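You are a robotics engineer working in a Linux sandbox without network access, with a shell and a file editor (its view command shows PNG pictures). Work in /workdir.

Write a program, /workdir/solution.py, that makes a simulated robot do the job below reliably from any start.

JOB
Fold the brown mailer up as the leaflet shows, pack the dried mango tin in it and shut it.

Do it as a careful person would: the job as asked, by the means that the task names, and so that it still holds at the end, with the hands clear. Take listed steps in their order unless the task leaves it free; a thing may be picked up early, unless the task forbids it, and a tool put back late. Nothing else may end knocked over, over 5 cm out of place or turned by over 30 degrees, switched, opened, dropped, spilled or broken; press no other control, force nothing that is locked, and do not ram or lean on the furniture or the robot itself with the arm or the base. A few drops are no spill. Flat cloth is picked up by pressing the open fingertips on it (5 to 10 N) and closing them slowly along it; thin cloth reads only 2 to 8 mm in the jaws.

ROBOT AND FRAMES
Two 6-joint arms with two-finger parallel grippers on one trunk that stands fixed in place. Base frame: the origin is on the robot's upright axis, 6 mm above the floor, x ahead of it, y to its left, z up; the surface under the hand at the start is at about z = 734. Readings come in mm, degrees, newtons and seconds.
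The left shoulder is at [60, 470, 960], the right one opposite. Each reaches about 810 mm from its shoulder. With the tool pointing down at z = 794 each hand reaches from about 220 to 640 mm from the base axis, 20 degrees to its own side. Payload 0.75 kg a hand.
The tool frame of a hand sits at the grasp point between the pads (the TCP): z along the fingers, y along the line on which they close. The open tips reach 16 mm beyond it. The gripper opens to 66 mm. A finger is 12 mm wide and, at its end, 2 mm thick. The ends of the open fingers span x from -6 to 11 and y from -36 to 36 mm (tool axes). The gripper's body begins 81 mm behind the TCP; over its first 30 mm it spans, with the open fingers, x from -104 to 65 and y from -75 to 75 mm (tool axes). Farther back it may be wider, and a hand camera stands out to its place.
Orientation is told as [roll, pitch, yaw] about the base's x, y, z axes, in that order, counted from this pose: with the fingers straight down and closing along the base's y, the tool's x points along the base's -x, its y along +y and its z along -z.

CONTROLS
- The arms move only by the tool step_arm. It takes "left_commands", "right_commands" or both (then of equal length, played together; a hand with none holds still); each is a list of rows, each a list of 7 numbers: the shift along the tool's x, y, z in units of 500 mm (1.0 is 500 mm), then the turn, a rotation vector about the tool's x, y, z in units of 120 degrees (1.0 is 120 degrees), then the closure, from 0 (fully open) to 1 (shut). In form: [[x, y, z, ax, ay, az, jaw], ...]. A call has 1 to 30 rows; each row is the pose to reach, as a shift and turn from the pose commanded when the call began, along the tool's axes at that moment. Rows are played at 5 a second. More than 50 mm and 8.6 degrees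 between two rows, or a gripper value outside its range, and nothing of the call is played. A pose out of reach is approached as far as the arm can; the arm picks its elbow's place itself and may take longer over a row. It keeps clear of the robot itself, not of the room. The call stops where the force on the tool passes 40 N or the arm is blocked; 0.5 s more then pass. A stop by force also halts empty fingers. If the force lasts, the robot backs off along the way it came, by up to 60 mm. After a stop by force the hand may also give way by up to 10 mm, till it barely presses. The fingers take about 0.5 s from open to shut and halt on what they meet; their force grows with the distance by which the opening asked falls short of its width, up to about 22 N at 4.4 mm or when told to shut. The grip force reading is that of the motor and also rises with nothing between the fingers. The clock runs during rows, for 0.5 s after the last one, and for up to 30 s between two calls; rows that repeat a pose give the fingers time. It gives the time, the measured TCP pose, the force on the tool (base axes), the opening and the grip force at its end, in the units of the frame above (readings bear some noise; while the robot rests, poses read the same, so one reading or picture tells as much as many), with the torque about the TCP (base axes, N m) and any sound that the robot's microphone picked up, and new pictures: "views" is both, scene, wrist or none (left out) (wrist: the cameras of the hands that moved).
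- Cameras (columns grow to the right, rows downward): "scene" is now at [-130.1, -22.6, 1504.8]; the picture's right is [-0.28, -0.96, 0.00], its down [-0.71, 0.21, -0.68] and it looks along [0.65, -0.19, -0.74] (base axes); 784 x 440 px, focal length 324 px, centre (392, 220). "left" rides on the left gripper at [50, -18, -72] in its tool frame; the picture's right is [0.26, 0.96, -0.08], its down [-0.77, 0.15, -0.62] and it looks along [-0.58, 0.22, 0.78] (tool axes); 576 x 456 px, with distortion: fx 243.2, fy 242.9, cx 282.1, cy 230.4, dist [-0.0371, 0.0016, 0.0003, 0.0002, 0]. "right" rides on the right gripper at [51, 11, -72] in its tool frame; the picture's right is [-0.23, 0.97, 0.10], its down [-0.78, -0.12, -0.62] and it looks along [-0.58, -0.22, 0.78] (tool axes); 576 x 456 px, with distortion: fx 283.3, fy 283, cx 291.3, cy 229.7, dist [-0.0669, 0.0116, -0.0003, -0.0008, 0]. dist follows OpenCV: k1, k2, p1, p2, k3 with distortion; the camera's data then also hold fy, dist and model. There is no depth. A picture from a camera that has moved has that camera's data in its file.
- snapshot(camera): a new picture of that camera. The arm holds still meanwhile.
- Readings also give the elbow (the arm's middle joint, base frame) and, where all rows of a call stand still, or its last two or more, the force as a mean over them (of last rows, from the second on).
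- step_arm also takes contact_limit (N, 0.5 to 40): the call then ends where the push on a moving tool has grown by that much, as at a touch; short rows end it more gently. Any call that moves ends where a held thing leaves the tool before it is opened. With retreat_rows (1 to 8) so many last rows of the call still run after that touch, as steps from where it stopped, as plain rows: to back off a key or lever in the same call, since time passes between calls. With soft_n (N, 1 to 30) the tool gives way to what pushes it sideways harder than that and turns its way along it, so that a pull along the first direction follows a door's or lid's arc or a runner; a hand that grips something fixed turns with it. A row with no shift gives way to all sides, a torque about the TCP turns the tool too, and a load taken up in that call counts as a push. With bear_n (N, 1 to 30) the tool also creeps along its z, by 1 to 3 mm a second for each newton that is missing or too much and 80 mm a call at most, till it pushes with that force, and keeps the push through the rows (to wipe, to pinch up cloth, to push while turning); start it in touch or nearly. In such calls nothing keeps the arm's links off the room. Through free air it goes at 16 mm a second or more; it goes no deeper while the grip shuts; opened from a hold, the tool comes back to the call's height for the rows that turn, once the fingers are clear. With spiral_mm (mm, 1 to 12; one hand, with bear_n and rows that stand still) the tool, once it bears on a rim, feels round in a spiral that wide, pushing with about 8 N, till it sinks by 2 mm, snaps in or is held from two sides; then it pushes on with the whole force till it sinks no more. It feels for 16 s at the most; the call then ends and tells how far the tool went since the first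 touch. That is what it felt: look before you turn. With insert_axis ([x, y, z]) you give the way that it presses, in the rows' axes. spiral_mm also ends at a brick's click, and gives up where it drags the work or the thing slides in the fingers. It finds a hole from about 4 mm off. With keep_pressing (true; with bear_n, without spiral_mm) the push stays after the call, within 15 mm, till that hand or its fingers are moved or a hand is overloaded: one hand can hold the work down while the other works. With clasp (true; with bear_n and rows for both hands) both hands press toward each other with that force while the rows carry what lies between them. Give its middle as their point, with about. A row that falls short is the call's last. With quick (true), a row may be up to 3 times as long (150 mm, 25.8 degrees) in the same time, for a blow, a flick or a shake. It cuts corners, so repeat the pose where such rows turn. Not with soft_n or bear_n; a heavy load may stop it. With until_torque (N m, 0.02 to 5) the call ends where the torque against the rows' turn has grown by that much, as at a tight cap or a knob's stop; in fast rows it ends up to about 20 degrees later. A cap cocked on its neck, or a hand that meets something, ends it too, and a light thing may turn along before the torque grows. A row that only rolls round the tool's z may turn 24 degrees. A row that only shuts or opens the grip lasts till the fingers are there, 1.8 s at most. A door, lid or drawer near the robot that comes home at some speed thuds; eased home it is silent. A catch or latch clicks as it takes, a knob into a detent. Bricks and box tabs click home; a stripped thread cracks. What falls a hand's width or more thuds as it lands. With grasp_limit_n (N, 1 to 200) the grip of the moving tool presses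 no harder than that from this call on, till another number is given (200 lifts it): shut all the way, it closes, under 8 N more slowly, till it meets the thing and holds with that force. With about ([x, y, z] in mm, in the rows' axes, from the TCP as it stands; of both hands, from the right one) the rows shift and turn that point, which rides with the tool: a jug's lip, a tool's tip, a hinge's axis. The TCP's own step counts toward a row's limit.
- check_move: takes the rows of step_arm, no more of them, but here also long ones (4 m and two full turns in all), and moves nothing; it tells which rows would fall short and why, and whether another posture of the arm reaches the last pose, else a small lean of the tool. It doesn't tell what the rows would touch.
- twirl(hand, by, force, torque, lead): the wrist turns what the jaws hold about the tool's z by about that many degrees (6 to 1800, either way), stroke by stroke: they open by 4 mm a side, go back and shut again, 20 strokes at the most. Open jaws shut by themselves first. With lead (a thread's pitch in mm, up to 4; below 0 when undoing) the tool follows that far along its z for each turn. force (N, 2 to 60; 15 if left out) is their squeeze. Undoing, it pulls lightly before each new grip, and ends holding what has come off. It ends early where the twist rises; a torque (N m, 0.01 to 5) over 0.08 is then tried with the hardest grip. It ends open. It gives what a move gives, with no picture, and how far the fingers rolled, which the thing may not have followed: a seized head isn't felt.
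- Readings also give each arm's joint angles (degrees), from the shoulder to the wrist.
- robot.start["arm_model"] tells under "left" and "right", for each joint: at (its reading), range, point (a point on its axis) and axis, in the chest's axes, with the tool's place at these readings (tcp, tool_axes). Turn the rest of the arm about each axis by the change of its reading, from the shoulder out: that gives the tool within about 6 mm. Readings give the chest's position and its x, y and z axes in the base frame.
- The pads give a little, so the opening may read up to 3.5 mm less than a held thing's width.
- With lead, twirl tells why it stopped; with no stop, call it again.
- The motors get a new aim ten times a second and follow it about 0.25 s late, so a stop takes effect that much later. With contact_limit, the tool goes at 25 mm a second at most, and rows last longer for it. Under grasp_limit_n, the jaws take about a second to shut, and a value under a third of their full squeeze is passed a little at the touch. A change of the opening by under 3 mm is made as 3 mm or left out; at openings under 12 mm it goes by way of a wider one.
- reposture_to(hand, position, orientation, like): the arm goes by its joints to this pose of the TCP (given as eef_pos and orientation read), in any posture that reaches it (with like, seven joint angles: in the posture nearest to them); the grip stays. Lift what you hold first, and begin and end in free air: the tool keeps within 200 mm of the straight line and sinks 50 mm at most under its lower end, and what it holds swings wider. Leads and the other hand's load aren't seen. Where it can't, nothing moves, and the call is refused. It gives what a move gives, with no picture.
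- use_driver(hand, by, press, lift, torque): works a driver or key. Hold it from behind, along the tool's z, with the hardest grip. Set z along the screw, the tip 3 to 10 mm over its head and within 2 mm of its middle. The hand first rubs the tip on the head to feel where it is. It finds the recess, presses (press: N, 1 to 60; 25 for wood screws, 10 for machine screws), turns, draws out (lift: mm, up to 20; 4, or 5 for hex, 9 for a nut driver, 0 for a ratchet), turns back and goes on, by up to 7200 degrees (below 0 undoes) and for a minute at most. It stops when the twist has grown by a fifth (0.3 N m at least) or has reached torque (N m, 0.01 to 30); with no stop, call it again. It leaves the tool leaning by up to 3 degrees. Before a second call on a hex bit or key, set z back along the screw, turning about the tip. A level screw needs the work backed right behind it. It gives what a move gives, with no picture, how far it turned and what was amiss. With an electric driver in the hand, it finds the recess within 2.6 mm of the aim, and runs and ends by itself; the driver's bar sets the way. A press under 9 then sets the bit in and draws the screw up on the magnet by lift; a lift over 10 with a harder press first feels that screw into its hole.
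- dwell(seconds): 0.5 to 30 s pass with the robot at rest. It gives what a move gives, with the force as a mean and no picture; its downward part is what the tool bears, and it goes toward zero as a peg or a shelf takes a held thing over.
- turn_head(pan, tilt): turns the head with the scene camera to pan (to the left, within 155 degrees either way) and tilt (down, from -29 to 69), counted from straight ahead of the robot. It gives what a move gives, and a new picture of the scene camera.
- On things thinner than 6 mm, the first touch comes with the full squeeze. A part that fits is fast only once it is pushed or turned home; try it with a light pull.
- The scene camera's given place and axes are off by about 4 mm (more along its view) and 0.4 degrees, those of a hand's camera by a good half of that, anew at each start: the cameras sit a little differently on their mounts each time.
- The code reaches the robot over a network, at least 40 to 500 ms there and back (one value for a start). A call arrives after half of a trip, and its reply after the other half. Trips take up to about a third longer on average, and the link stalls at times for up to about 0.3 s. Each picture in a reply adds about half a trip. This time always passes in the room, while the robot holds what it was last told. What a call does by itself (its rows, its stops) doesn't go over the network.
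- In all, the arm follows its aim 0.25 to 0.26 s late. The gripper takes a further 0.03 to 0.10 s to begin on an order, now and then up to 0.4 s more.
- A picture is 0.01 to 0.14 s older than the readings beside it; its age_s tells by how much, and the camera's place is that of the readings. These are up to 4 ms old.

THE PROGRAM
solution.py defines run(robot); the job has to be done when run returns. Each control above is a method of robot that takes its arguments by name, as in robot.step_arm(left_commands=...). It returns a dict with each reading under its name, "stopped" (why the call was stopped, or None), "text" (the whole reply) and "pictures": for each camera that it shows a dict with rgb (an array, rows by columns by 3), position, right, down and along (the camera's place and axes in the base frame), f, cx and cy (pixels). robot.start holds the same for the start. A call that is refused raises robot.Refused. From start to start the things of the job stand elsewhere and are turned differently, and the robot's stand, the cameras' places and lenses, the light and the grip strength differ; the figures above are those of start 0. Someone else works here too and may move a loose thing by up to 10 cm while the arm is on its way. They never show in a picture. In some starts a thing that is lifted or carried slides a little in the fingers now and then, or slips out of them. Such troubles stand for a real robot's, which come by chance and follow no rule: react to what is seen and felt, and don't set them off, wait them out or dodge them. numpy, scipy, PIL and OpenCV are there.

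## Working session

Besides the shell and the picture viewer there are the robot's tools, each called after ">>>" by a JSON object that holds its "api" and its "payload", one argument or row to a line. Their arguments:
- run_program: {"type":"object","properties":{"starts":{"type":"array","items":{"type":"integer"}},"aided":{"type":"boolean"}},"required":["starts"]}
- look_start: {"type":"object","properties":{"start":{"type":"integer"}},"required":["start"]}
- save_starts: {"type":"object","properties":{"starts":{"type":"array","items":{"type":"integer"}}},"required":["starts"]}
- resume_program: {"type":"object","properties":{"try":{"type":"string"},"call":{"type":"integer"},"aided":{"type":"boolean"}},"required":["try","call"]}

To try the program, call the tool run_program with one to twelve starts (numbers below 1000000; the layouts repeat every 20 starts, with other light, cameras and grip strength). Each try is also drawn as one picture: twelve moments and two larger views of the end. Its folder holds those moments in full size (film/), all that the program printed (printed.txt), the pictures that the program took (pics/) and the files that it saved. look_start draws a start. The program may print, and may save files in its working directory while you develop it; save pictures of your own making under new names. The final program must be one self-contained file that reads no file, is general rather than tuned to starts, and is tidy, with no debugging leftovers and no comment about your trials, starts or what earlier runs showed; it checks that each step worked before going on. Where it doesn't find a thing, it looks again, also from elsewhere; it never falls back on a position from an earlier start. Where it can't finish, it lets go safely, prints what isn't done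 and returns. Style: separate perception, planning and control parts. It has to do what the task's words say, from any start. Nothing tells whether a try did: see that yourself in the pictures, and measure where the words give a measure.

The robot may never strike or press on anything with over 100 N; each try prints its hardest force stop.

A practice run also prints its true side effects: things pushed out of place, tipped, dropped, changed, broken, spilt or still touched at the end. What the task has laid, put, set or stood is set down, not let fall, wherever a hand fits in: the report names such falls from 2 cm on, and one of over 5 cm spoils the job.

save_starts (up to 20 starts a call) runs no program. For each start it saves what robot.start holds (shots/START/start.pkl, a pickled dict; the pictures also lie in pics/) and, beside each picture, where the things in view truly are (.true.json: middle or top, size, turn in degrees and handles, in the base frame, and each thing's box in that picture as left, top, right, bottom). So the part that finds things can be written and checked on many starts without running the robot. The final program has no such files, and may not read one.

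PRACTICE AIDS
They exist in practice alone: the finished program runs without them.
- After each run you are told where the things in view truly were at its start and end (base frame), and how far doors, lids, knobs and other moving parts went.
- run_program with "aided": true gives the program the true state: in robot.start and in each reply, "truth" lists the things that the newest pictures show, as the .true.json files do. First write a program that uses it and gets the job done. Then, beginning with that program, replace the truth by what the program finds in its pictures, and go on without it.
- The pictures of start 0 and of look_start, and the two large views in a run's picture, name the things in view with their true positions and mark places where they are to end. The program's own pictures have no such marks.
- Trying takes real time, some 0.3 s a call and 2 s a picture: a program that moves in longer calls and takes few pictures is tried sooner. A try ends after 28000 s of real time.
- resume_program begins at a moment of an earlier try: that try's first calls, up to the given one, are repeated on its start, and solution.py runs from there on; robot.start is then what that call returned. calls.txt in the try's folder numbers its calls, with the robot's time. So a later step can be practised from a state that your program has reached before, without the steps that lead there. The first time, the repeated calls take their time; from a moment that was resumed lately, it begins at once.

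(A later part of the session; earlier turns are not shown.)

View /tmp/m.png

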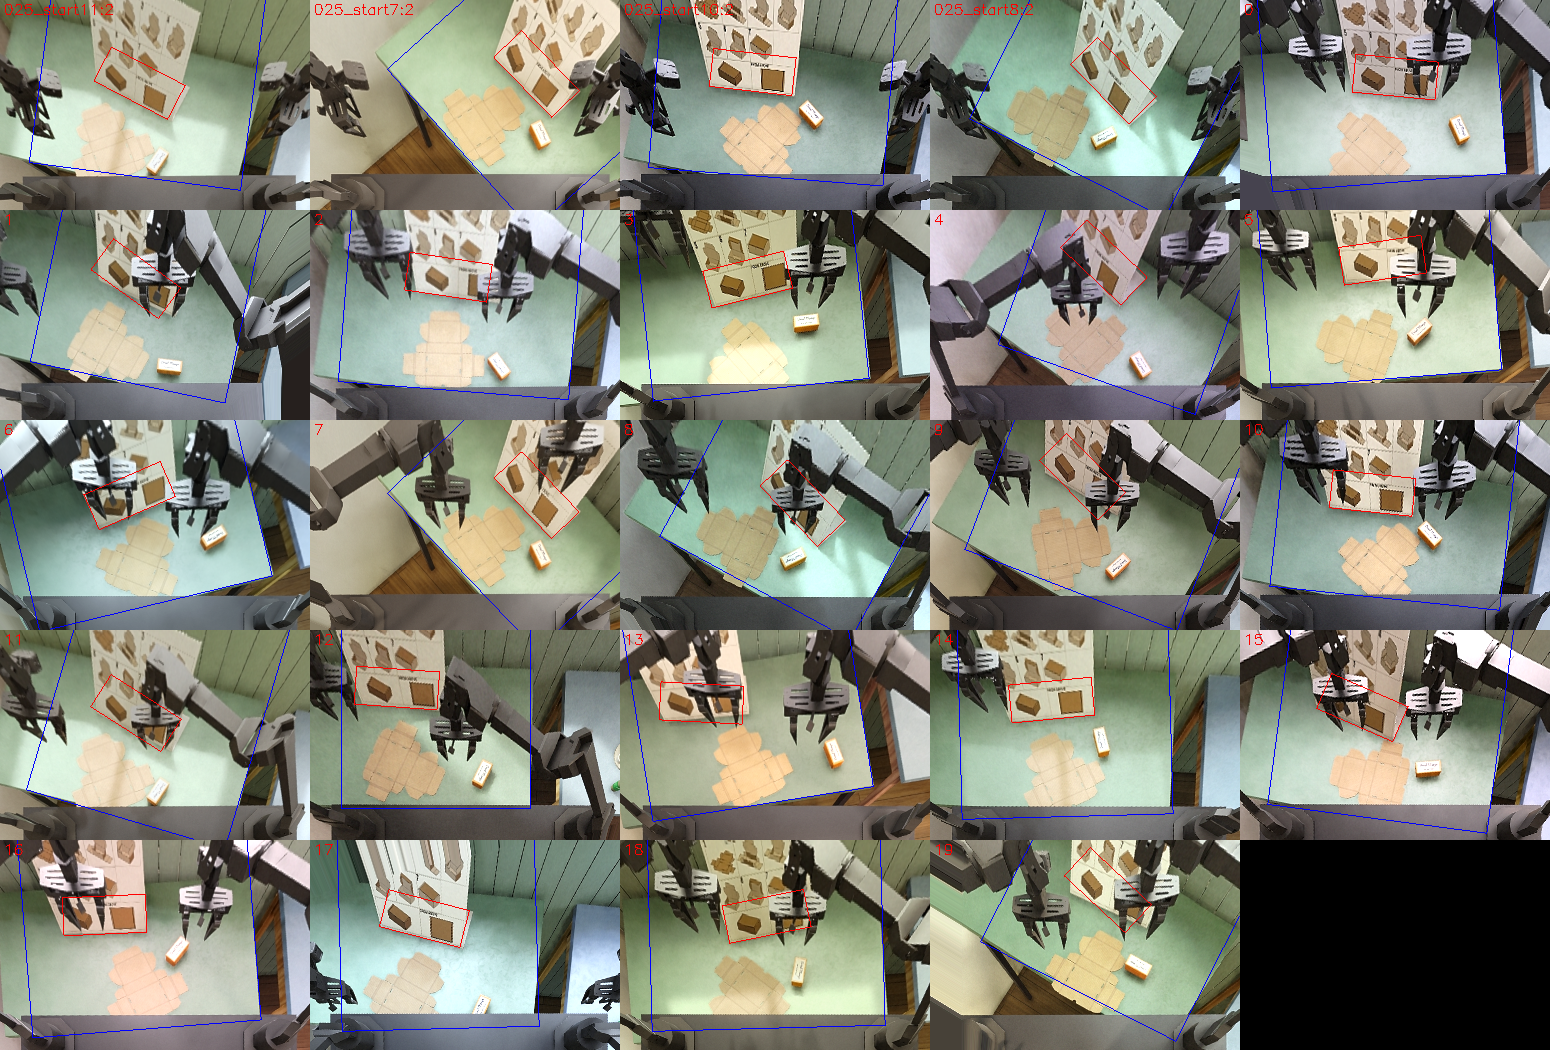

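```bash
cd /workdir; wc -l src/* dev/*.py dev/*.sh; cat src/10_base.py src/20_mailer.py src/30_arm.py
```

```text
   70 src/10_base.py
  149 src/20_mailer.py
   89 src/30_arm.py
  281 src/40_belief.py
  199 src/45_find.py
   13 src/50_plan.py
  118 src/60_control.py
   51 dev/base0.py
   25 dev/camu.py
   41 dev/ctl0.py
   13 dev/exp0.py
   22 dev/harness.py
   23 dev/kin0.py
   25 dev/lib.py
   34 dev/meanimg.py
   99 dev/model0.py
   17 dev/mont.py
    5 dev/outline.py
    7 dev/st.py
   17 dev/survey.py
   28 dev/t1.py
   48 dev/t10.py
   54 dev/t11.py
   40 dev/t2.py
   31 dev/t3.py
   20 dev/t4.py
    9 dev/t5.py
   44 dev/t6.py
   19 dev/t7.py
   25 dev/t8.py
   16 dev/t9.py
   14 dev/truth.py
    2 dev/last.sh
    3 dev/mk.sh
 1651 total
"""Fold the mailer, pack the tin and shut the lid.  Units: mm, degrees, newtons.

Parts: models (mailer, arm), perception, planning, control, and the job itself.
"""
from collections import namedtuple
from itertools import product

import cv2
import numpy as np
from scipy.spatial.transform import Rotation

X, Y, Z = np.eye(3)
RAD = np.pi / 180
norm = np.linalg.norm


def sin(angle):
    return np.sin(np.radians(angle))


def cos(angle):
    return np.cos(np.radians(angle))


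def atan2(y, x):
    return np.degrees(np.arctan2(y, x))


def acos(value):
    return np.degrees(np.arccos(np.clip(value, -1, 1)))


def wrap(angle, period=360):
    return (angle + period / 2) % period - period / 2


def unit(vector):
    return vector / np.maximum(norm(vector, axis=-1, keepdims=True), 1e-9)


def dot(a, b):
    return (a * b).sum(-1)


def turn(vector):
    """Rotation matrices of rotation vectors."""
    vector = np.asarray(vector, float)
    return Rotation.from_rotvec(vector.reshape(-1, 3) * RAD).as_matrix().reshape(vector.shape + (3,))


def about(axis, angle):
    return turn(np.multiply.outer(angle, axis))


def turn_between(first, second):
    return Rotation.from_matrix(second @ first.T).as_rotvec() / RAD


def apply(matrix, vector):
    return (matrix @ np.asarray(vector, float)[..., None])[..., 0]


def grid(*axes):
    return np.stack(np.meshgrid(*axes, indexing='ij'), -1).reshape(-1, len(axes)).astype(float)


class Setback(Exception):
    """A step did not go as planned; it may be tried again."""


# ======================================================================================
# Model of the mailer.  Its frame: origin on the table under the middle of the floor,
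# u along the front wall, v toward the lid.  Side -1 is at negative u, side +1 opposite.
# ======================================================================================
CARD = 3.0
Panel = namedtuple('Panel', 'parent pivot out outline')


def rectangle(u0, u1, v0, v1):
    return [(u0, v0), (u1, v0), (u1, v1), (u0, v1)]


def mirrored(outline, su=1, sv=1):
    return [(su * u, sv * v) for u, v in outline[::su * sv]]


def cut_pattern():
    """The panels of the flat blank, each with its crease and its outline, parents first."""
    notch = [(0.1, -100), (5.5, -101.5), (9.5, -105.5), (11, -111.3), (87.4, -111.3), (87.4, -56.5)]
    tuck = [(75, 219), (74.6, 246), (72.6, 253.7), (68.7, 259.3), (63, 263.2), (54.5, 266.3)]
    ear = [(87.4, 59.6), (135.5, 59.6), (139.5, 64), (139.5, 93), (113, 106.5), (87.4, 108.5)]
    wing = [(79.5, 113), (89, 116), (99, 123.5), (107, 132.5), (114.5, 143.5), (123, 159), (123, 197),
            (79.5, 213)]
    inner = [(202, 18.7), (205, 21.2), (205, 39), (202, 41.4), (202, 51.3), (150.7, 54.2)]
    rows = [('floor', None, 0, Y, rectangle(-90.7, 90.7, -56.5, 56.5)),
            ('front', 'floor', 56.5, -Y, notch + mirrored(notch, -1)),
            ('back', 'floor', 56.5, Y, rectangle(-87.4, 87.4, 56.5, 109.5)),
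            ('lid', 'back', 109.5, Y, rectangle(-79.5, 79.5, 109.5, 219)),
            ('tuck', 'lid', 219, Y, tuck + mirrored(tuck, -1))]
    for s in (-1, 1):
        rows += [(('front ear', s), 'front', 87.4, s * X, mirrored(ear, s, -1)),
                 (('back ear', s), 'back', 87.4, s * X, mirrored(ear, s)),
                 (('wing', s), 'lid', 79.5, s * X, mirrored(wing, s)),
                 (('outer', s), 'floor', 90.7, s * X, mirrored(rectangle(90.7, 143.8, -57.8, 57.8), s)),
                 (('top', s), ('outer', s), 143.8, s * X, mirrored(rectangle(143.8, 150.7, -53.9, 53.9), s)),
                 (('inner', s), ('top', s), 150.7, s * X, mirrored(mirrored(inner, 1, -1) + inner, s))]
    index = {row[0]: k for k, row in enumerate(rows)}
    return index, [Panel(index.get(parent), out * reach + Z * CARD / 2, out, np.array(outline, float))
                   for _, parent, reach, out, outline in rows]


PANEL, PANELS = cut_pattern()
N_MAILER = 3 + len(PANELS)
SLOTS = [np.array(mirrored(rectangle(81.2, 85.8, 18.2, 42), su, sv)[::-1]) for su in (-1, 1) for sv in (-1, 1)]
SHEET_ORIGIN, SHEET_SCALE = np.array([-220, -130]), 4


def draw_sheet():
    sheet = np.full((420 * SHEET_SCALE, 440 * SHEET_SCALE), 255, np.uint8)
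    for k, outline in [(k, panel.outline) for k, panel in enumerate(PANELS)] + [(255, slot) for slot in SLOTS]:
        cv2.fillPoly(sheet, [np.int32(np.round((outline - SHEET_ORIGIN) * SHEET_SCALE))], k)
    return sheet


SHEET = draw_sheet()


def panel_at(points):
    """Which panel lies at these places of the flat blank (255: none)."""
    cell = np.clip((points[..., :2] - SHEET_ORIGIN) * SHEET_SCALE + .5, 0, np.array(SHEET.shape[::-1]) - 1)
    return SHEET[cell[..., 1].astype(int), cell[..., 0].astype(int)]


def sample_edges(spacing=5):
    """Points along all outlines: their panel, their place on the blank and their outward normal."""
    rows = []
    for k, outline in [(k, panel.outline) for k, panel in enumerate(PANELS)] + [(0, slot) for slot in SLOTS]:
        for a, b in zip(outline, np.roll(outline, -1, 0)):
            count, (du, dv) = int(norm(b - a) / spacing), unit(b - a)
            rows += [(k, *(a + (b - a) * (i + .5) / count), CARD / 2, dv, -du, 0) for i in range(count)]
    rows = np.array(rows)
    return rows[:, 0].astype(int), rows[:, 1:4], rows[:, 4:]


def sample_faces(spacing=12):
    points = grid(np.arange(-198, 199, spacing), np.arange(-106, 265, spacing), [CARD / 2])
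    points = points[panel_at(points) < 255]
    return panel_at(points).astype(int), points


def lineage():
    """[i, k] tells whether the crease of panel k moves panel i."""
    moved = np.eye(len(PANELS), dtype=bool)
    for k, panel in enumerate(PANELS[1:], 1):
        moved[k] |= moved[panel.parent]
    return moved


EDGE_PANEL, EDGE_POINT, EDGE_NORMAL = sample_edges()
FACE_PANEL, FACE_POINT = sample_faces()
MOVED_BY = lineage()
PIVOTS = np.array([panel.pivot for panel in PANELS])
AXES = np.cross([panel.out for panel in PANELS], Z)


def crease(name):
    """Where a crease's angle is kept in a mailer's state."""
    return 3 + PANEL[name]


class Mailer:
    """The mailer in one state: x, y, table height, yaw, then the angles of all creases."""

    def __init__(self, state):
        self.state = state = np.array(state[:N_MAILER], float)
        self.origin, self.yaw = state[:3], state[3]
        bends = turn(AXES * state[3:, None])
        self.R, self.t = np.empty_like(bends), np.empty_like(PIVOTS)
        self.R[0], self.t[0] = about(Z, self.yaw), self.origin
        for k, panel in enumerate(PANELS[1:], 1):
            self.R[k] = self.R[panel.parent] @ bends[k]
            self.t[k] = self.t[panel.parent] + (self.R[panel.parent] - self.R[k]) @ panel.pivot
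        self.axes = self.R[0]

    def __getitem__(self, name):
        return self.state[crease(name)]

    def bent(self, angles):
        state = self.state.copy()
        for name, angle in angles.items():
            state[crease(name)] = angle
        return Mailer(state)

    def placed(self, x, y, yaw):
        return Mailer(np.r_[x, y, self.state[2], yaw, self.state[4:]])

    def locate(self, panels, points):
        """Where places of the flat blank are now."""
        return apply(self.R[panels], points) + self.t[panels]

    def world(self, points):
        return np.asarray(points, float) @ self.axes.T + self.origin

    def local(self, points):
        return (points - self.origin) @ self.axes

    def surface(self):
        return np.vstack([self.locate(FACE_PANEL, FACE_POINT), self.locate(EDGE_PANEL, EDGE_POINT)[::2]])

    def cast(self, eye, rays):
        """The distance and the panel of the first card that each ray meets."""
        starts = np.einsum('kji,kj->ki', self.R, eye - self.t)[:, None]
        ways = rays @ self.R
        depth = (CARD / 2 - starts[..., 2]) / np.where(abs(ways[..., 2]) < 1e-6, 1e-6, ways[..., 2])
        hit = panel_at(starts + depth[..., None] * ways) == np.arange(len(PANELS))[:, None]
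        depth = np.where(hit & (depth > 0), depth, np.inf)
        return depth.min(0), depth.argmin(0)


# ======================================================================================
# Model of the arms
# ======================================================================================
HANDS = ('left', 'right')
OTHER = {'left': 'right', 'right': 'left'}
SIDE = {'left': 1, 'right': -1}
SHOULDER = {hand: np.array([60.1, 470 * SIDE[hand], 959.9]) for hand in HANDS}
UPPER_ARM, FOREARM, HAND_LENGTH = np.array([60., 0, 300]), 300., 199.7
JOINT_LOW, JOINT_HIGH = np.array([-175, -104, 2, -175, -105, -175]), np.array([175, 70, 178, 175, 126, 175])
TIP = np.array([3.4, 0, 16.5])
OPEN = 66.
DECK = np.array([[[-300, -600, 840], [155, 600, 895]]], float)

Pose = namedtuple('Pose', 'p R gap push', defaults=(0., np.zeros(3)))
Pose.__doc__ = 'A hand: the point between its fingertips, its axes, its opening, the force it exerts.'


class Chain:
    """The links of one arm at the joint angles q."""

    def __init__(self, hand, q):
        s = -SIDE[hand]
        steps = turn([s * q[0] * Z, q[1] * Y, q[2] * Y, s * q[3] * Z, q[4] * Y, s * q[5] * Z])
        frames = [steps[0]]
        for step in steps[1:]:
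            frames.append(frames[-1] @ step)
        self.upper, self.fore, self.R = frames[1], frames[2], frames[5]
        self.elbow = SHOULDER[hand] + self.upper @ UPPER_ARM
        self.wrist = self.elbow + self.fore[:, 2] * FOREARM
        self.tcp = self.wrist + self.R[:, 2] * HAND_LENGTH
        self.tip = self.tcp + self.R @ TIP
        self.axes = apply(np.array(frames), [s * Z, Y, Y, s * Z, Y, s * Z])
        joints = np.array([SHOULDER[hand]] * 2 + [self.elbow] + [self.wrist] * 3)
        self.levers = np.cross(self.axes, self.tip - joints)


def solve_joints(hand, tip, R):
    """Joint angles for fingertip poses, and how far each is from the end of the arm's reach."""
    s, upper, crank = -SIDE[hand], norm(UPPER_ARM), atan2(UPPER_ARM[0], UPPER_ARM[2])
    wrist = tip - R @ (TIP + Z * HAND_LENGTH) - SHOULDER[hand]
    span = norm(wrist, axis=-1)
    waist, slope = atan2(wrist[..., 1], wrist[..., 0]), acos(wrist[..., 2] / span)
    near = acos((upper ** 2 + span ** 2 - FOREARM ** 2) / (2 * upper * span))
    far = acos((FOREARM ** 2 + span ** 2 - upper ** 2) / (2 * FOREARM * span))
    W = np.swapaxes(about(Z, waist) @ about(Y, slope + far), -1, -2) @ R
    q = [s * waist, slope - near - crank, near + far + crank, s * atan2(W[..., 1, 2], W[..., 0, 2]),
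         acos(W[..., 2, 2]), s * atan2(W[..., 2, 1], -W[..., 2, 0])]
    return np.stack(q, -1), upper + FOREARM - span


def flipped_wrist(q):
    return wrap(q * [1, 1, 1, 1, -1, 1] + [0, 0, 0, 180, 0, 180])


def hand_boxes(hand, gap):
    """Boxes round a hand, as low and high corners from its fingertips: fingers first, camera last."""
    slices = [(-8, 8, 9, -16, 0), (-15, 12, 16, -32, -16), (-22, 18, 22, -50, -32), (-30, 26, 25, -96, -50)]
    boxes = [[(x0, min(s * gap / 2, s * (gap / 2 + thick)), z0), (x1, max(s * gap / 2, s * (gap / 2 + thick)), z1)]
             for x0, x1, thick, z0, z1 in slices for s in (-1, 1)]
    eye = -15 * SIDE[hand]
    boxes += [[(-26, -76, -128), (24, 76, -94)], [(-44, -22, -165), (22, 22, -96)],
              [(-32, -32, -250), (30, 32, -160)], [(-108, -23, -158), (-44, 23, -102)],
              [(24, eye - 20, -118), (66, eye + 20, -82)]]
    return np.array(boxes, float)


def hand_points(hand, gap):
    """Points on the outside of a hand, from its fingertips: 32 on the fingers, then the body."""
    rings = [(-5, 5, 2, 0), (-13, 10, 11, -22), (-21, 17, 22, -47), (-30, 26, 25, -73)]
    fingers = [(x, s * (gap / 2 + y), z)
               for x0, x1, thick, z in rings for s in (-1, 1) for x in (x0, x1) for y in (0, thick)]
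    body = [grid(*(np.linspace(a, b, int((b - a) / 30) + 2) for a, b in zip(*box)))
            for box in hand_boxes(hand, gap)[8:]]
    return np.vstack([fingers] + body)


def box_distance(points, boxes):
    """The distance from each point to the nearest box; below zero inside."""
    beyond = np.maximum(boxes[:, 0] - points[..., None, :], points[..., None, :] - boxes[:, 1])
    return (norm(np.maximum(beyond, 0), axis=-1) + np.minimum(beyond.max(-1), 0)).min(-1)


def box_hides(eye, points, boxes):
    """Whether any box lies between the eye and each point."""
    way = (points - eye)[:, None, None] + 1e-9
    cuts = (boxes - eye) / way
    return (np.maximum(cuts.min(2).max(-1), 0) < np.minimum(cuts.max(2).min(-1), 1)).any(1)
```

```bash
cd /workdir; cat src/40_belief.py src/50_plan.py src/60_control.py
```

```text
# ======================================================================================
# Perception: one Gaussian belief over the mailer and the errors of arms and cameras
# ======================================================================================
FIELD_NODES = grid([220, 400, 580], [-100, 80, 260, 440], [740, 920, 1100])
N_TOOL = 15 + 3 * len(FIELD_NODES) + 6


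def error_basis(hand, q):
    """How the true fingertip pose differs from the read one: a known part, and a matrix for the unknowns."""
    chain = Chain(hand, q)
    by_joint = np.hstack([chain.levers * RAD, chain.axes]).T
    shift = np.eye(6)[:, :3]
    by_stand = np.hstack([np.cross(np.eye(3), chain.tip - SHOULDER[hand]) * RAD, np.eye(3)]).T
    by_length = shift @ np.stack([chain.upper[:, 2], chain.fore[:, 2], chain.R[:, 2]], 1)
    field = unit(np.exp(-(norm(chain.tip * [1, SIDE[hand], 1] - FIELD_NODES, axis=1) / 200) ** 2))
    basis = np.hstack([by_joint * [.4, .15, .15, 1.6, 1.6, 2.5], by_stand * .15, by_length * 2, shift * 3,
                       np.kron(shift, field) * 2.8, np.diag([.9, .9, .9, .3, .3, .3])])
    wrist_load = -np.cross(chain.axes[4], chain.R @ [-.059, 0, .76])[2]
    return -.45 * wrist_load * by_joint[:, 4], basis


class Belief:
    def __init__(self):
        sizes = [('mailer', N_MAILER), ('scene', 6)] + [(hand, N_TOOL) for hand in HANDS]
        sizes += [((hand, 'mount'), 6) for hand in HANDS]
        ends = np.cumsum([size for _, size in sizes])
        self.part = {name: np.arange(end - size, end) for (name, size), end in zip(sizes, ends)}
        self.x, self.P = np.zeros(ends[-1]), np.eye(ends[-1])
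        self.last_tip = {hand: np.zeros(3) for hand in HANDS}

    @property
    def mailer(self):
        return Mailer(self.x)

    def doubt(self, name):
        return np.sqrt(self.P[crease(name), crease(name)])

    def reset(self, index, value, spread):
        self.x[index] = value
        self.P[index, :] = self.P[:, index] = 0
        self.P[index, index] = np.square(spread)

    def expect(self, angles, spread):
        """These creases have been worked on and should now stand about so."""
        self.reset([crease(name) for name in angles], list(angles.values()), spread)

    def loosen(self, shift, yaw):
        """The mailer may have slid by about this much."""
        self.P[[0, 1, 3], [0, 1, 3]] += np.square([shift, shift, yaw])

    def arm_error(self, hand, q):
        known, basis = error_basis(hand, q)
        return known + basis @ self.x[self.part[hand]]

    def true_pose(self, hand, q):
        chain, error = Chain(hand, q), self.arm_error(hand, q)
        return chain.tip + error[:3], turn(error[3:]) @ chain.R

    def arrive(self, hand, q):
        """The part of an arm's error that holds only nearby fades as the hand travels."""
        tip, local = Chain(hand, q).tip, self.part[hand][-6:]
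        kept = .9 * np.exp(-.5 * (norm(tip - self.last_tip[hand]) / 60) ** 2)
        self.last_tip[hand] = tip
        self.x[local] *= kept
        self.P[local, :] *= kept
        self.P[:, local] *= kept
        self.P[local, local] += 1 - kept ** 2

    def camera_error(self, name, position, q):
        """The shift and turn of a camera as a known part plus a matrix times x, and the point of turning."""
        matrix = np.zeros((6, len(self.x)))
        if name == 'scene':
            matrix[:, self.part[name]] = np.diag([5, 5, 5, .45, .45, .45])
            return np.zeros(6), matrix, position
        chain = Chain(name, q)
        known, matrix[:, self.part[name]] = error_basis(name, q)
        lever = np.cross(chain.R.T, chain.tip - position).T * RAD
        matrix[:, self.part[name, 'mount']] = np.block([[chain.R * 2.6, lever * .25], [0 * chain.R, chain.R * .25]])
        return known, matrix, chain.tip

    def absorb(self, H, information, pull):
        """Take in a measurement of H @ x, given by its information matrix and the pull of its residuals."""
        PH = self.P @ H.T
        gain = PH @ np.linalg.inv(np.eye(len(H)) + information @ H @ PH)
        self.x += gain @ pull
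        self.P -= gain @ information @ PH.T
        self.P = (self.P + self.P.T) / 2

    def touch(self, hand, q, height):
        """The fingertips are known to be this high over the table."""
        self.arrive(hand, q)
        H = np.zeros((1, len(self.x)))
        H[0, 2], H[0, self.part[hand]] = -1, error_basis(hand, q)[1][2]
        miss = height - (self.true_pose(hand, q)[0][2] - self.x[2])
        self.absorb(H, np.eye(1), np.array([miss]))


def sample(image, pixels):
    pixels = np.clip(pixels, -9, 9999).astype(np.float32).reshape((-1,) + pixels.shape[-2:])
    return cv2.remap(image, pixels[..., 0], pixels[..., 1], cv2.INTER_LINEAR, borderMode=cv2.BORDER_REPLICATE)


def slopes(image, blur):
    image = cv2.GaussianBlur(image, (0, 0), blur)
    return np.dstack([cv2.Sobel(image, -1, 1, 0), cv2.Sobel(image, -1, 0, 1)]) / 8


class View:
    """One picture, its camera as the belief corrects it, and what of the robot may be in the way."""

    def __init__(self, name, reply, belief):
        self.name, self.data = name, reply['pictures'][name]
        self.rgb = self.data['rgb'].astype(np.float32)
        self.size = np.array(self.rgb.shape[1::-1])
        self.white = np.percentile(self.rgb[::4, ::4, :2].mean(2), 97)
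        self.logs = logs = np.log(self.rgb + .15 * self.white)
        self.fields = {}
        self.redness, self.lightness = logs[..., 0] - logs[..., 1], logs[..., :2].mean(2)
        joints = {hand: read_joints(reply, hand) for hand in HANDS}
        self.known, self.matrix, self.pivot = belief.camera_error(name, np.array(self.data['position']),
                                                                  joints.get(name))
        self.correct(self.known + self.matrix @ belief.x)
        self.solids = [(np.zeros(3), np.eye(3), DECK)]
        for hand, q in joints.items():
            boxes, chain = hand_boxes(hand, reply[hand + '_width']), Chain(hand, q)
            boxes = boxes[:8] + [[-2], [2]] if hand == name else boxes + [[-4], [4]]
            self.solids.append((*belief.true_pose(hand, q), boxes))
            if hand != name:
                self.solids.append((chain.elbow, chain.fore, np.array([[[-35, -45, -30], [35, 45, 300]]])))

    def correct(self, error):
        R = turn(error[3:])
        self.eye = self.pivot + R @ (self.data['position'] - self.pivot) + error[:3]
        self.axes = R @ np.stack([self.data[key] for key in ('right', 'down', 'along')], 1)

    def project(self, points):
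        data, local = self.data, (points - self.eye) @ self.axes
        depth = np.maximum(local[..., 2], .5 * norm(local[..., :2], axis=-1) + 1e-6)
        x, y = local[..., 0] / depth, local[..., 1] / depth
        k1, k2, p1, p2, k3 = data.get('dist', np.zeros(5))
        r = x * x + y * y
        swell = 1 + r * (k1 + r * (k2 + r * k3)) + 2 * (p1 * y + p2 * x)
        return np.stack([(x * swell + p2 * r) * data['f'] + data['cx'],
                         (y * swell + p1 * r) * data.get('fy', data['f']) + data['cy']], -1)

    def inside(self, pixels):
        return ((pixels > 3) & (pixels < self.size - 4)).all(-1)

    def sees(self, points):
        seen = self.inside(self.project(points))
        for p, R, boxes in self.solids:
            seen[seen] = ~box_hides((self.eye - p) @ R, (points[seen] - p) @ R, boxes)
        return seen

    def edge_strength(self, pixels, normals, rim, blur, contrast=1):
        """0 to 1: a fall in redness across the mailer's rim, a change in lightness across its other edges."""
        if blur not in self.fields:
            self.fields[blur] = np.dstack([slopes(self.redness, blur) / -.10, slopes(self.lightness, blur) / .15])
            self.fields[blur] *= 2.5 * np.hypot(blur, 1)
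        field = sample(self.fields[blur], pixels).reshape(pixels.shape[:-1] + (4,))
        slope = np.where(rim[..., None], field[..., :2], field[..., 2:])
        across = dot(slope, normals)
        across = np.where(rim, np.maximum(across, 0), abs(across))
        return np.tanh(across / contrast) * (across ** 2 / (dot(slope, slope) + 1e-6)) ** 2 * self.inside(pixels)


class Edges:
    """The edges of the mailer that one view should show."""

    def __init__(self, view, mailer, chosen=slice(None)):
        panels = EDGE_PANEL[chosen]
        points, faces = mailer.locate(panels, EDGE_POINT[chosen]), mailer.R[panels][:, :, 2]
        outward = apply(mailer.R[panels], EDGE_NORMAL[chosen])
        along, rays = np.cross(faces, outward), unit(points - view.eye)
        aside = unit(np.cross(along, rays))
        aside *= np.sign(dot(aside, outward))[:, None]
        points = points + faces * np.sign(dot(faces, aside))[:, None] * CARD / 2
        seen = view.sees(points) & (abs(dot(along, rays)) < .95)
        panels, points, along, aside, faces = (part[seen] for part in (panels, points, along, aside, faces))
        distance = norm(points - view.eye, axis=1)
        pixel = distance[:, None] / view.data['f']
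        near, behind = mailer.cast(view.eye, unit(points + aside * .5 - view.eye))
        far, _ = mailer.cast(view.eye, unit(points + aside * (1.5 + 2 * pixel) - view.eye))
        rim = np.isinf(near) & np.isinf(far)
        step = np.isfinite(near) & (near > distance - 5) & (abs(dot(mailer.R[behind][:, :, 2], faces)) < .9)
        keep = rim | step
        self.panels, self.points, self.rim = panels[keep], points[keep], rim[keep]
        self.pixels = view.project(self.points)
        flow = view.project(self.points[:, None] + np.eye(3)) - self.pixels[:, None]
        self.normals = unit(np.einsum('ni,nij->nj', along[keep], flow))[:, ::-1] * [1, -1]
        self.normals *= np.sign(dot(self.normals, np.einsum('ni,nij->nj', aside[keep], flow)))[:, None]
        self.gain = apply(flow, self.normals)

    def jacobian(self, view, mailer):
        """How far each edge moves across itself, in pixels, with the mailer's state and the camera's error."""
        every = np.arange(len(PANELS))
        axes, pivots = apply(mailer.R, AXES), mailer.locate(every, PIVOTS)
        axes[0] = Z
        bends = dot(np.cross(axes, self.points[:, None] - pivots), self.gain[:, None]) * MOVED_BY[self.panels]
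        return (np.hstack([self.gain, bends * RAD]),
                -np.hstack([self.gain, np.cross(self.points - view.pivot, self.gain) * RAD]))

    def search(self, view, reach):
        """For each edge, where across it the picture's three best edges within reach lie, and their strength."""
        steps = np.arange(-reach.max() - 1, reach.max() + 1.1, .5 if reach.max() < 9 else 1)
        pixels = self.pixels[:, None] + steps[:, None] * self.normals[:, None]
        strength = view.edge_strength(pixels, self.normals[:, None], self.rim[:, None], 1.)
        a, b, c = strength[:, :-2], strength[:, 1:-1], strength[:, 2:]
        places = steps[1:-1] + (steps[1] - steps[0]) * np.clip(.5 * (a - c) / np.minimum(a - 2 * b + c, -1e-9), -1, 1)
        peaks = b * ((b >= a) & (b > c) & (b > .3) & (abs(places) <= reach[:, None]))
        best = np.argsort(-peaks, 1)[:, :3]
        return np.take_along_axis(places, best, 1), np.take_along_axis(peaks, best, 1)


class Fit:
    """Brings the mailer's state and the cameras' errors into line with the pictures of one moment."""

    def __init__(self, belief, views):
        self.belief, self.views = belief, views
        self.H = np.vstack([np.eye(len(belief.x))[:N_MAILER]] + [view.matrix for view in views])
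        self.prior = self.H @ belief.x + np.concatenate([np.zeros(N_MAILER)] + [view.known for view in views])
        self.spread = self.H @ belief.P @ self.H.T
        self.y = self.prior.copy()
        self.information, self.quality = np.zeros_like(self.spread), 0.

    def arrange(self):
        for view, error in zip(self.views, self.y[N_MAILER:].reshape(-1, 6)):
            view.correct(error)
        return Mailer(self.y)

    def slide(self, shifts, yaws, blur, views):
        """Move the mailer to the best of a grid of places."""
        mailer, moves = self.arrange(), grid(shifts, shifts, [0])
        scores = np.zeros((len(yaws), len(moves)))
        for view, (k, yaw) in product(views, enumerate(yaws)):
            edges = Edges(view, mailer.placed(*mailer.origin[:2], mailer.yaw + yaw), slice(None, None, 2))
            rim = edges.rim
            if rim.any():
                pixels = view.project(edges.points[rim] + moves[:, None])
                width = max(1., round(blur * np.median(norm(edges.gain[rim], axis=1))))
                scores[k] += (view.edge_strength(pixels, edges.normals[rim], rim[rim], width) - .15).sum(1)
        k, i = np.unravel_index(scores.argmax(), scores.shape)
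        self.y[:4] += np.r_[moves[i], yaws[k]]
        return scores[k, i]

    def refine(self, scales=(1, .6, .35, .2, .1, 0, 0)):
        stiffness = np.linalg.inv(self.spread)
        for scale in scales:
            mailer, parts = self.arrange(), []
            for k, view in enumerate(self.views):
                edges = Edges(view, mailer)
                if len(edges.points):
                    J = np.zeros((len(edges.points), len(self.y)))
                    J[:, :N_MAILER], J[:, N_MAILER + 6 * k:N_MAILER + 6 * k + 6] = edges.jacobian(view, mailer)
                    noise = np.hypot(.4, np.where(edges.rim, .4, 1.) * norm(edges.gain, axis=1))
                    slack = scale * np.minimum(np.sqrt(dot(J @ self.spread, J)), 16)
                    parts.append((J, noise, slack, edges.rim, edges.panels,
                                  *edges.search(view, 2.5 * (slack + noise) + 1)))
            if not parts:
                return
            J, noise, slack, rim, panels, places, strength = (np.concatenate(part) for part in zip(*parts))
            step, rows = np.zeros(len(self.y)), np.arange(len(J))
            for narrowing in (1.5, 1, .7, .5, .4):
                width = 1.5 * noise + narrowing * slack
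                fitness = strength / (1 + ((places - (J @ step)[:, None]) / width[:, None]) ** 2) ** 2
                pick = fitness.argmax(1)
                weight = fitness[rows, pick] * np.where(rim, .25, .1) / (noise ** 2 + (.1 * slack) ** 2)
                self.information = (J.T * weight) @ J
                step = np.linalg.solve(self.information + stiffness,
                                       (J.T * weight) @ places[rows, pick] - stiffness @ (self.y - self.prior))
            self.y += step
        found = fitness[rows, pick] > .12
        self.quality = found[rim].sum() / (rim.sum() + 5)
        self.support = {name: (found[panels == k].sum(), (panels == k).sum()) for name, k in PANEL.items()}
        self.arrange()

    def commit(self):
        pull = (self.information + np.linalg.inv(self.spread)) @ (self.y - self.prior)
        self.belief.absorb(self.H, self.information, pull)


# ======================================================================================
# Planning
# ======================================================================================
def attitude(hand, heading=0., lean=0., back=0., spin=0.):
    """Tool axes: leaning to the hand's own side and back toward the robot, then turned by heading."""
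    s = SIDE[hand]
    return about(Z, heading) @ about(X, -s * lean) @ about(Y, -back) @ about(Z, -s * spin) * [-1, 1, -1]


def rest_pose(hand):
    return Pose(np.array([270, 370 * SIDE[hand], 975.]), attitude(hand, spin=70), OPEN)


# ======================================================================================
# Control
# ======================================================================================
JOINT_STIFFNESS = np.array([60, 275, 275, 78, 110, 10.4]) * 1000 * RAD
JOINT_SAG = np.array([0, -.38, .15, .15, -.2, 0])
JOINT_FRICTION = np.array([.08, .85, .33, .2, .2, .2])
ROWS_PER_CALL = 30


def tool_axes(orientation):
    return Rotation.from_euler('xyz', orientation, degrees=True).as_matrix() * [-1, 1, -1]


def read_joints(reply, hand):
    return np.delete(np.array(reply[hand + '_joint angles'], float), 2)


def blend(a, b, share):
    return Pose(a.p + (b.p - a.p) * share, turn(turn_between(a.R, b.R) * share) @ a.R,
                a.gap + (b.gap - a.gap) * share, a.push + (b.push - a.push) * share)


class Drive:
    """Turns the wanted joint angles of one soft arm into the rows that bring it there."""

    def __init__(self, hand, reply):
        self.hand, self.gap = hand, float(reply[hand + '_width'])
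        self.anchor(reply)

    def anchor(self, reply):
        self.q, self.sense, self.push = read_joints(reply, self.hand), np.zeros(6), np.zeros(3)
        self.sent = np.array(reply[self.hand + '_eef_pos'], float), tool_axes(reply[self.hand + '_orientation'])

    def rows(self, steps):
        """Each joint is told to go farther by its sag, its friction and its share of the push."""
        (p, R), rows = self.sent, []
        for q, self.gap, self.push in steps:
            self.q, self.sense = q, np.clip(self.sense + (q - self.q) / .06, -1, 1)
            load = Chain(self.hand, q).levers @ self.push / JOINT_STIFFNESS
            aim = Chain(self.hand, q + JOINT_SAG + JOINT_FRICTION * self.sense + load)
            self.sent = aim.tcp, aim.R
            rows.append(np.r_[(aim.tcp - p) @ R / 500, turn_between(R, aim.R) @ R / 120,
                              np.clip(1 - self.gap / OPEN, 0, 1)].tolist())
        return rows


class Arms:
    """Moves the true fingertips, as the belief places them."""

    def __init__(self, robot, belief):
        self.robot, self.belief, self.reply = robot, belief, robot.start
        self.drives = {hand: Drive(hand, robot.start) for hand in HANDS}

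    def aim(self, hand):
        drive = self.drives[hand]
        return Pose(*self.belief.true_pose(hand, drive.q), drive.gap, drive.push)

    def actual(self, hand):
        return Pose(*self.belief.true_pose(hand, read_joints(self.reply, hand)), self.reply[hand + '_width'])

    def joints(self, hand, pose, near=None):
        """The joint readings at which the hand truly has this pose."""
        p, R = pose.p, pose.R
        for _ in range(3):
            q, spare = solve_joints(hand, p, R)
            if near is not None:
                q = min(q, flipped_wrist(q), key=lambda option: abs(option - near).sum())
            error = self.belief.arm_error(hand, q)
            p, R = pose.p - error[:3], turn(-error[3:]) @ pose.R
        if spare < 0:
            raise Setback(f'out of reach of the {hand} arm')
        return q

    def move(self, paths, stride=30, twist=7, **options):
        """Go through poses on straight lines, the hands in step; stride and twist are per row."""
        poses = {hand: self.aim(hand) for hand in paths}
        joints = {hand: self.drives[hand].q for hand in paths}
        steps = {hand: [] for hand in paths}
        for k in range(max(map(len, paths.values()))):
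            legs = {hand: (poses[hand], path[min(k, len(path) - 1)]) for hand, path in paths.items()}
            count = 1 + int(max(max(norm(b.p - a.p) / stride, norm(turn_between(a.R, b.R)) / twist,
                                    norm(b.push - a.push) / 4, abs(b.gap - a.gap) / 20)
                                for a, b in legs.values()))
            for (hand, (a, b)), i in product(legs.items(), range(count)):
                poses[hand] = pose = blend(a, b, (i + 1) / count)
                joints[hand] = self.joints(hand, pose, joints[hand])
                steps[hand].append((joints[hand], pose.gap, pose.push))
        self.play(steps, **options)

    def swing(self, routes, **options):
        """Go through free air by the joints; a route lists joint angles with openings."""
        steps = {hand: [] for hand in routes}
        for hand, route in routes.items():
            q, gap = self.drives[hand].q, self.drives[hand].gap
            for goal, goal_gap in route:
                links = [Chain(hand, q + (goal - q) * share) for share in np.linspace(0, 1, 9)]
                count = 1 + int(8 * max(max(norm(b.tcp - a.tcp) / 32, norm(turn_between(a.R, b.R)) / 6.5,
                                            abs(goal - q).max() / 120) for a, b in zip(links, links[1:])))
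                steps[hand] += [(q + (goal - q) * share, gap + (goal_gap - gap) * share, np.zeros(3))
                                for share in np.arange(1, count + 1) / count]
                q, gap = goal, goal_gap
        self.play(steps, **options)

    def play(self, steps, pause=0, views=None, **options):
        length = max(map(len, steps.values())) + pause
        steps = {hand: rows + rows[-1:] * (length - len(rows)) for hand, rows in steps.items()}
        for first in range(0, length, ROWS_PER_CALL):
            for hand, rows in steps.items():
                options[hand + '_commands'] = self.drives[hand].rows(rows[first:first + ROWS_PER_CALL])
            if views and first + ROWS_PER_CALL >= length:
                options['views'] = views
            self.reply = self.robot.step_arm(**options)
            if self.reply['stopped']:
                for hand in steps:
                    self.drives[hand].anchor(self.reply)
                raise Setback(f"the move was stopped: {self.reply['stopped']}")
```

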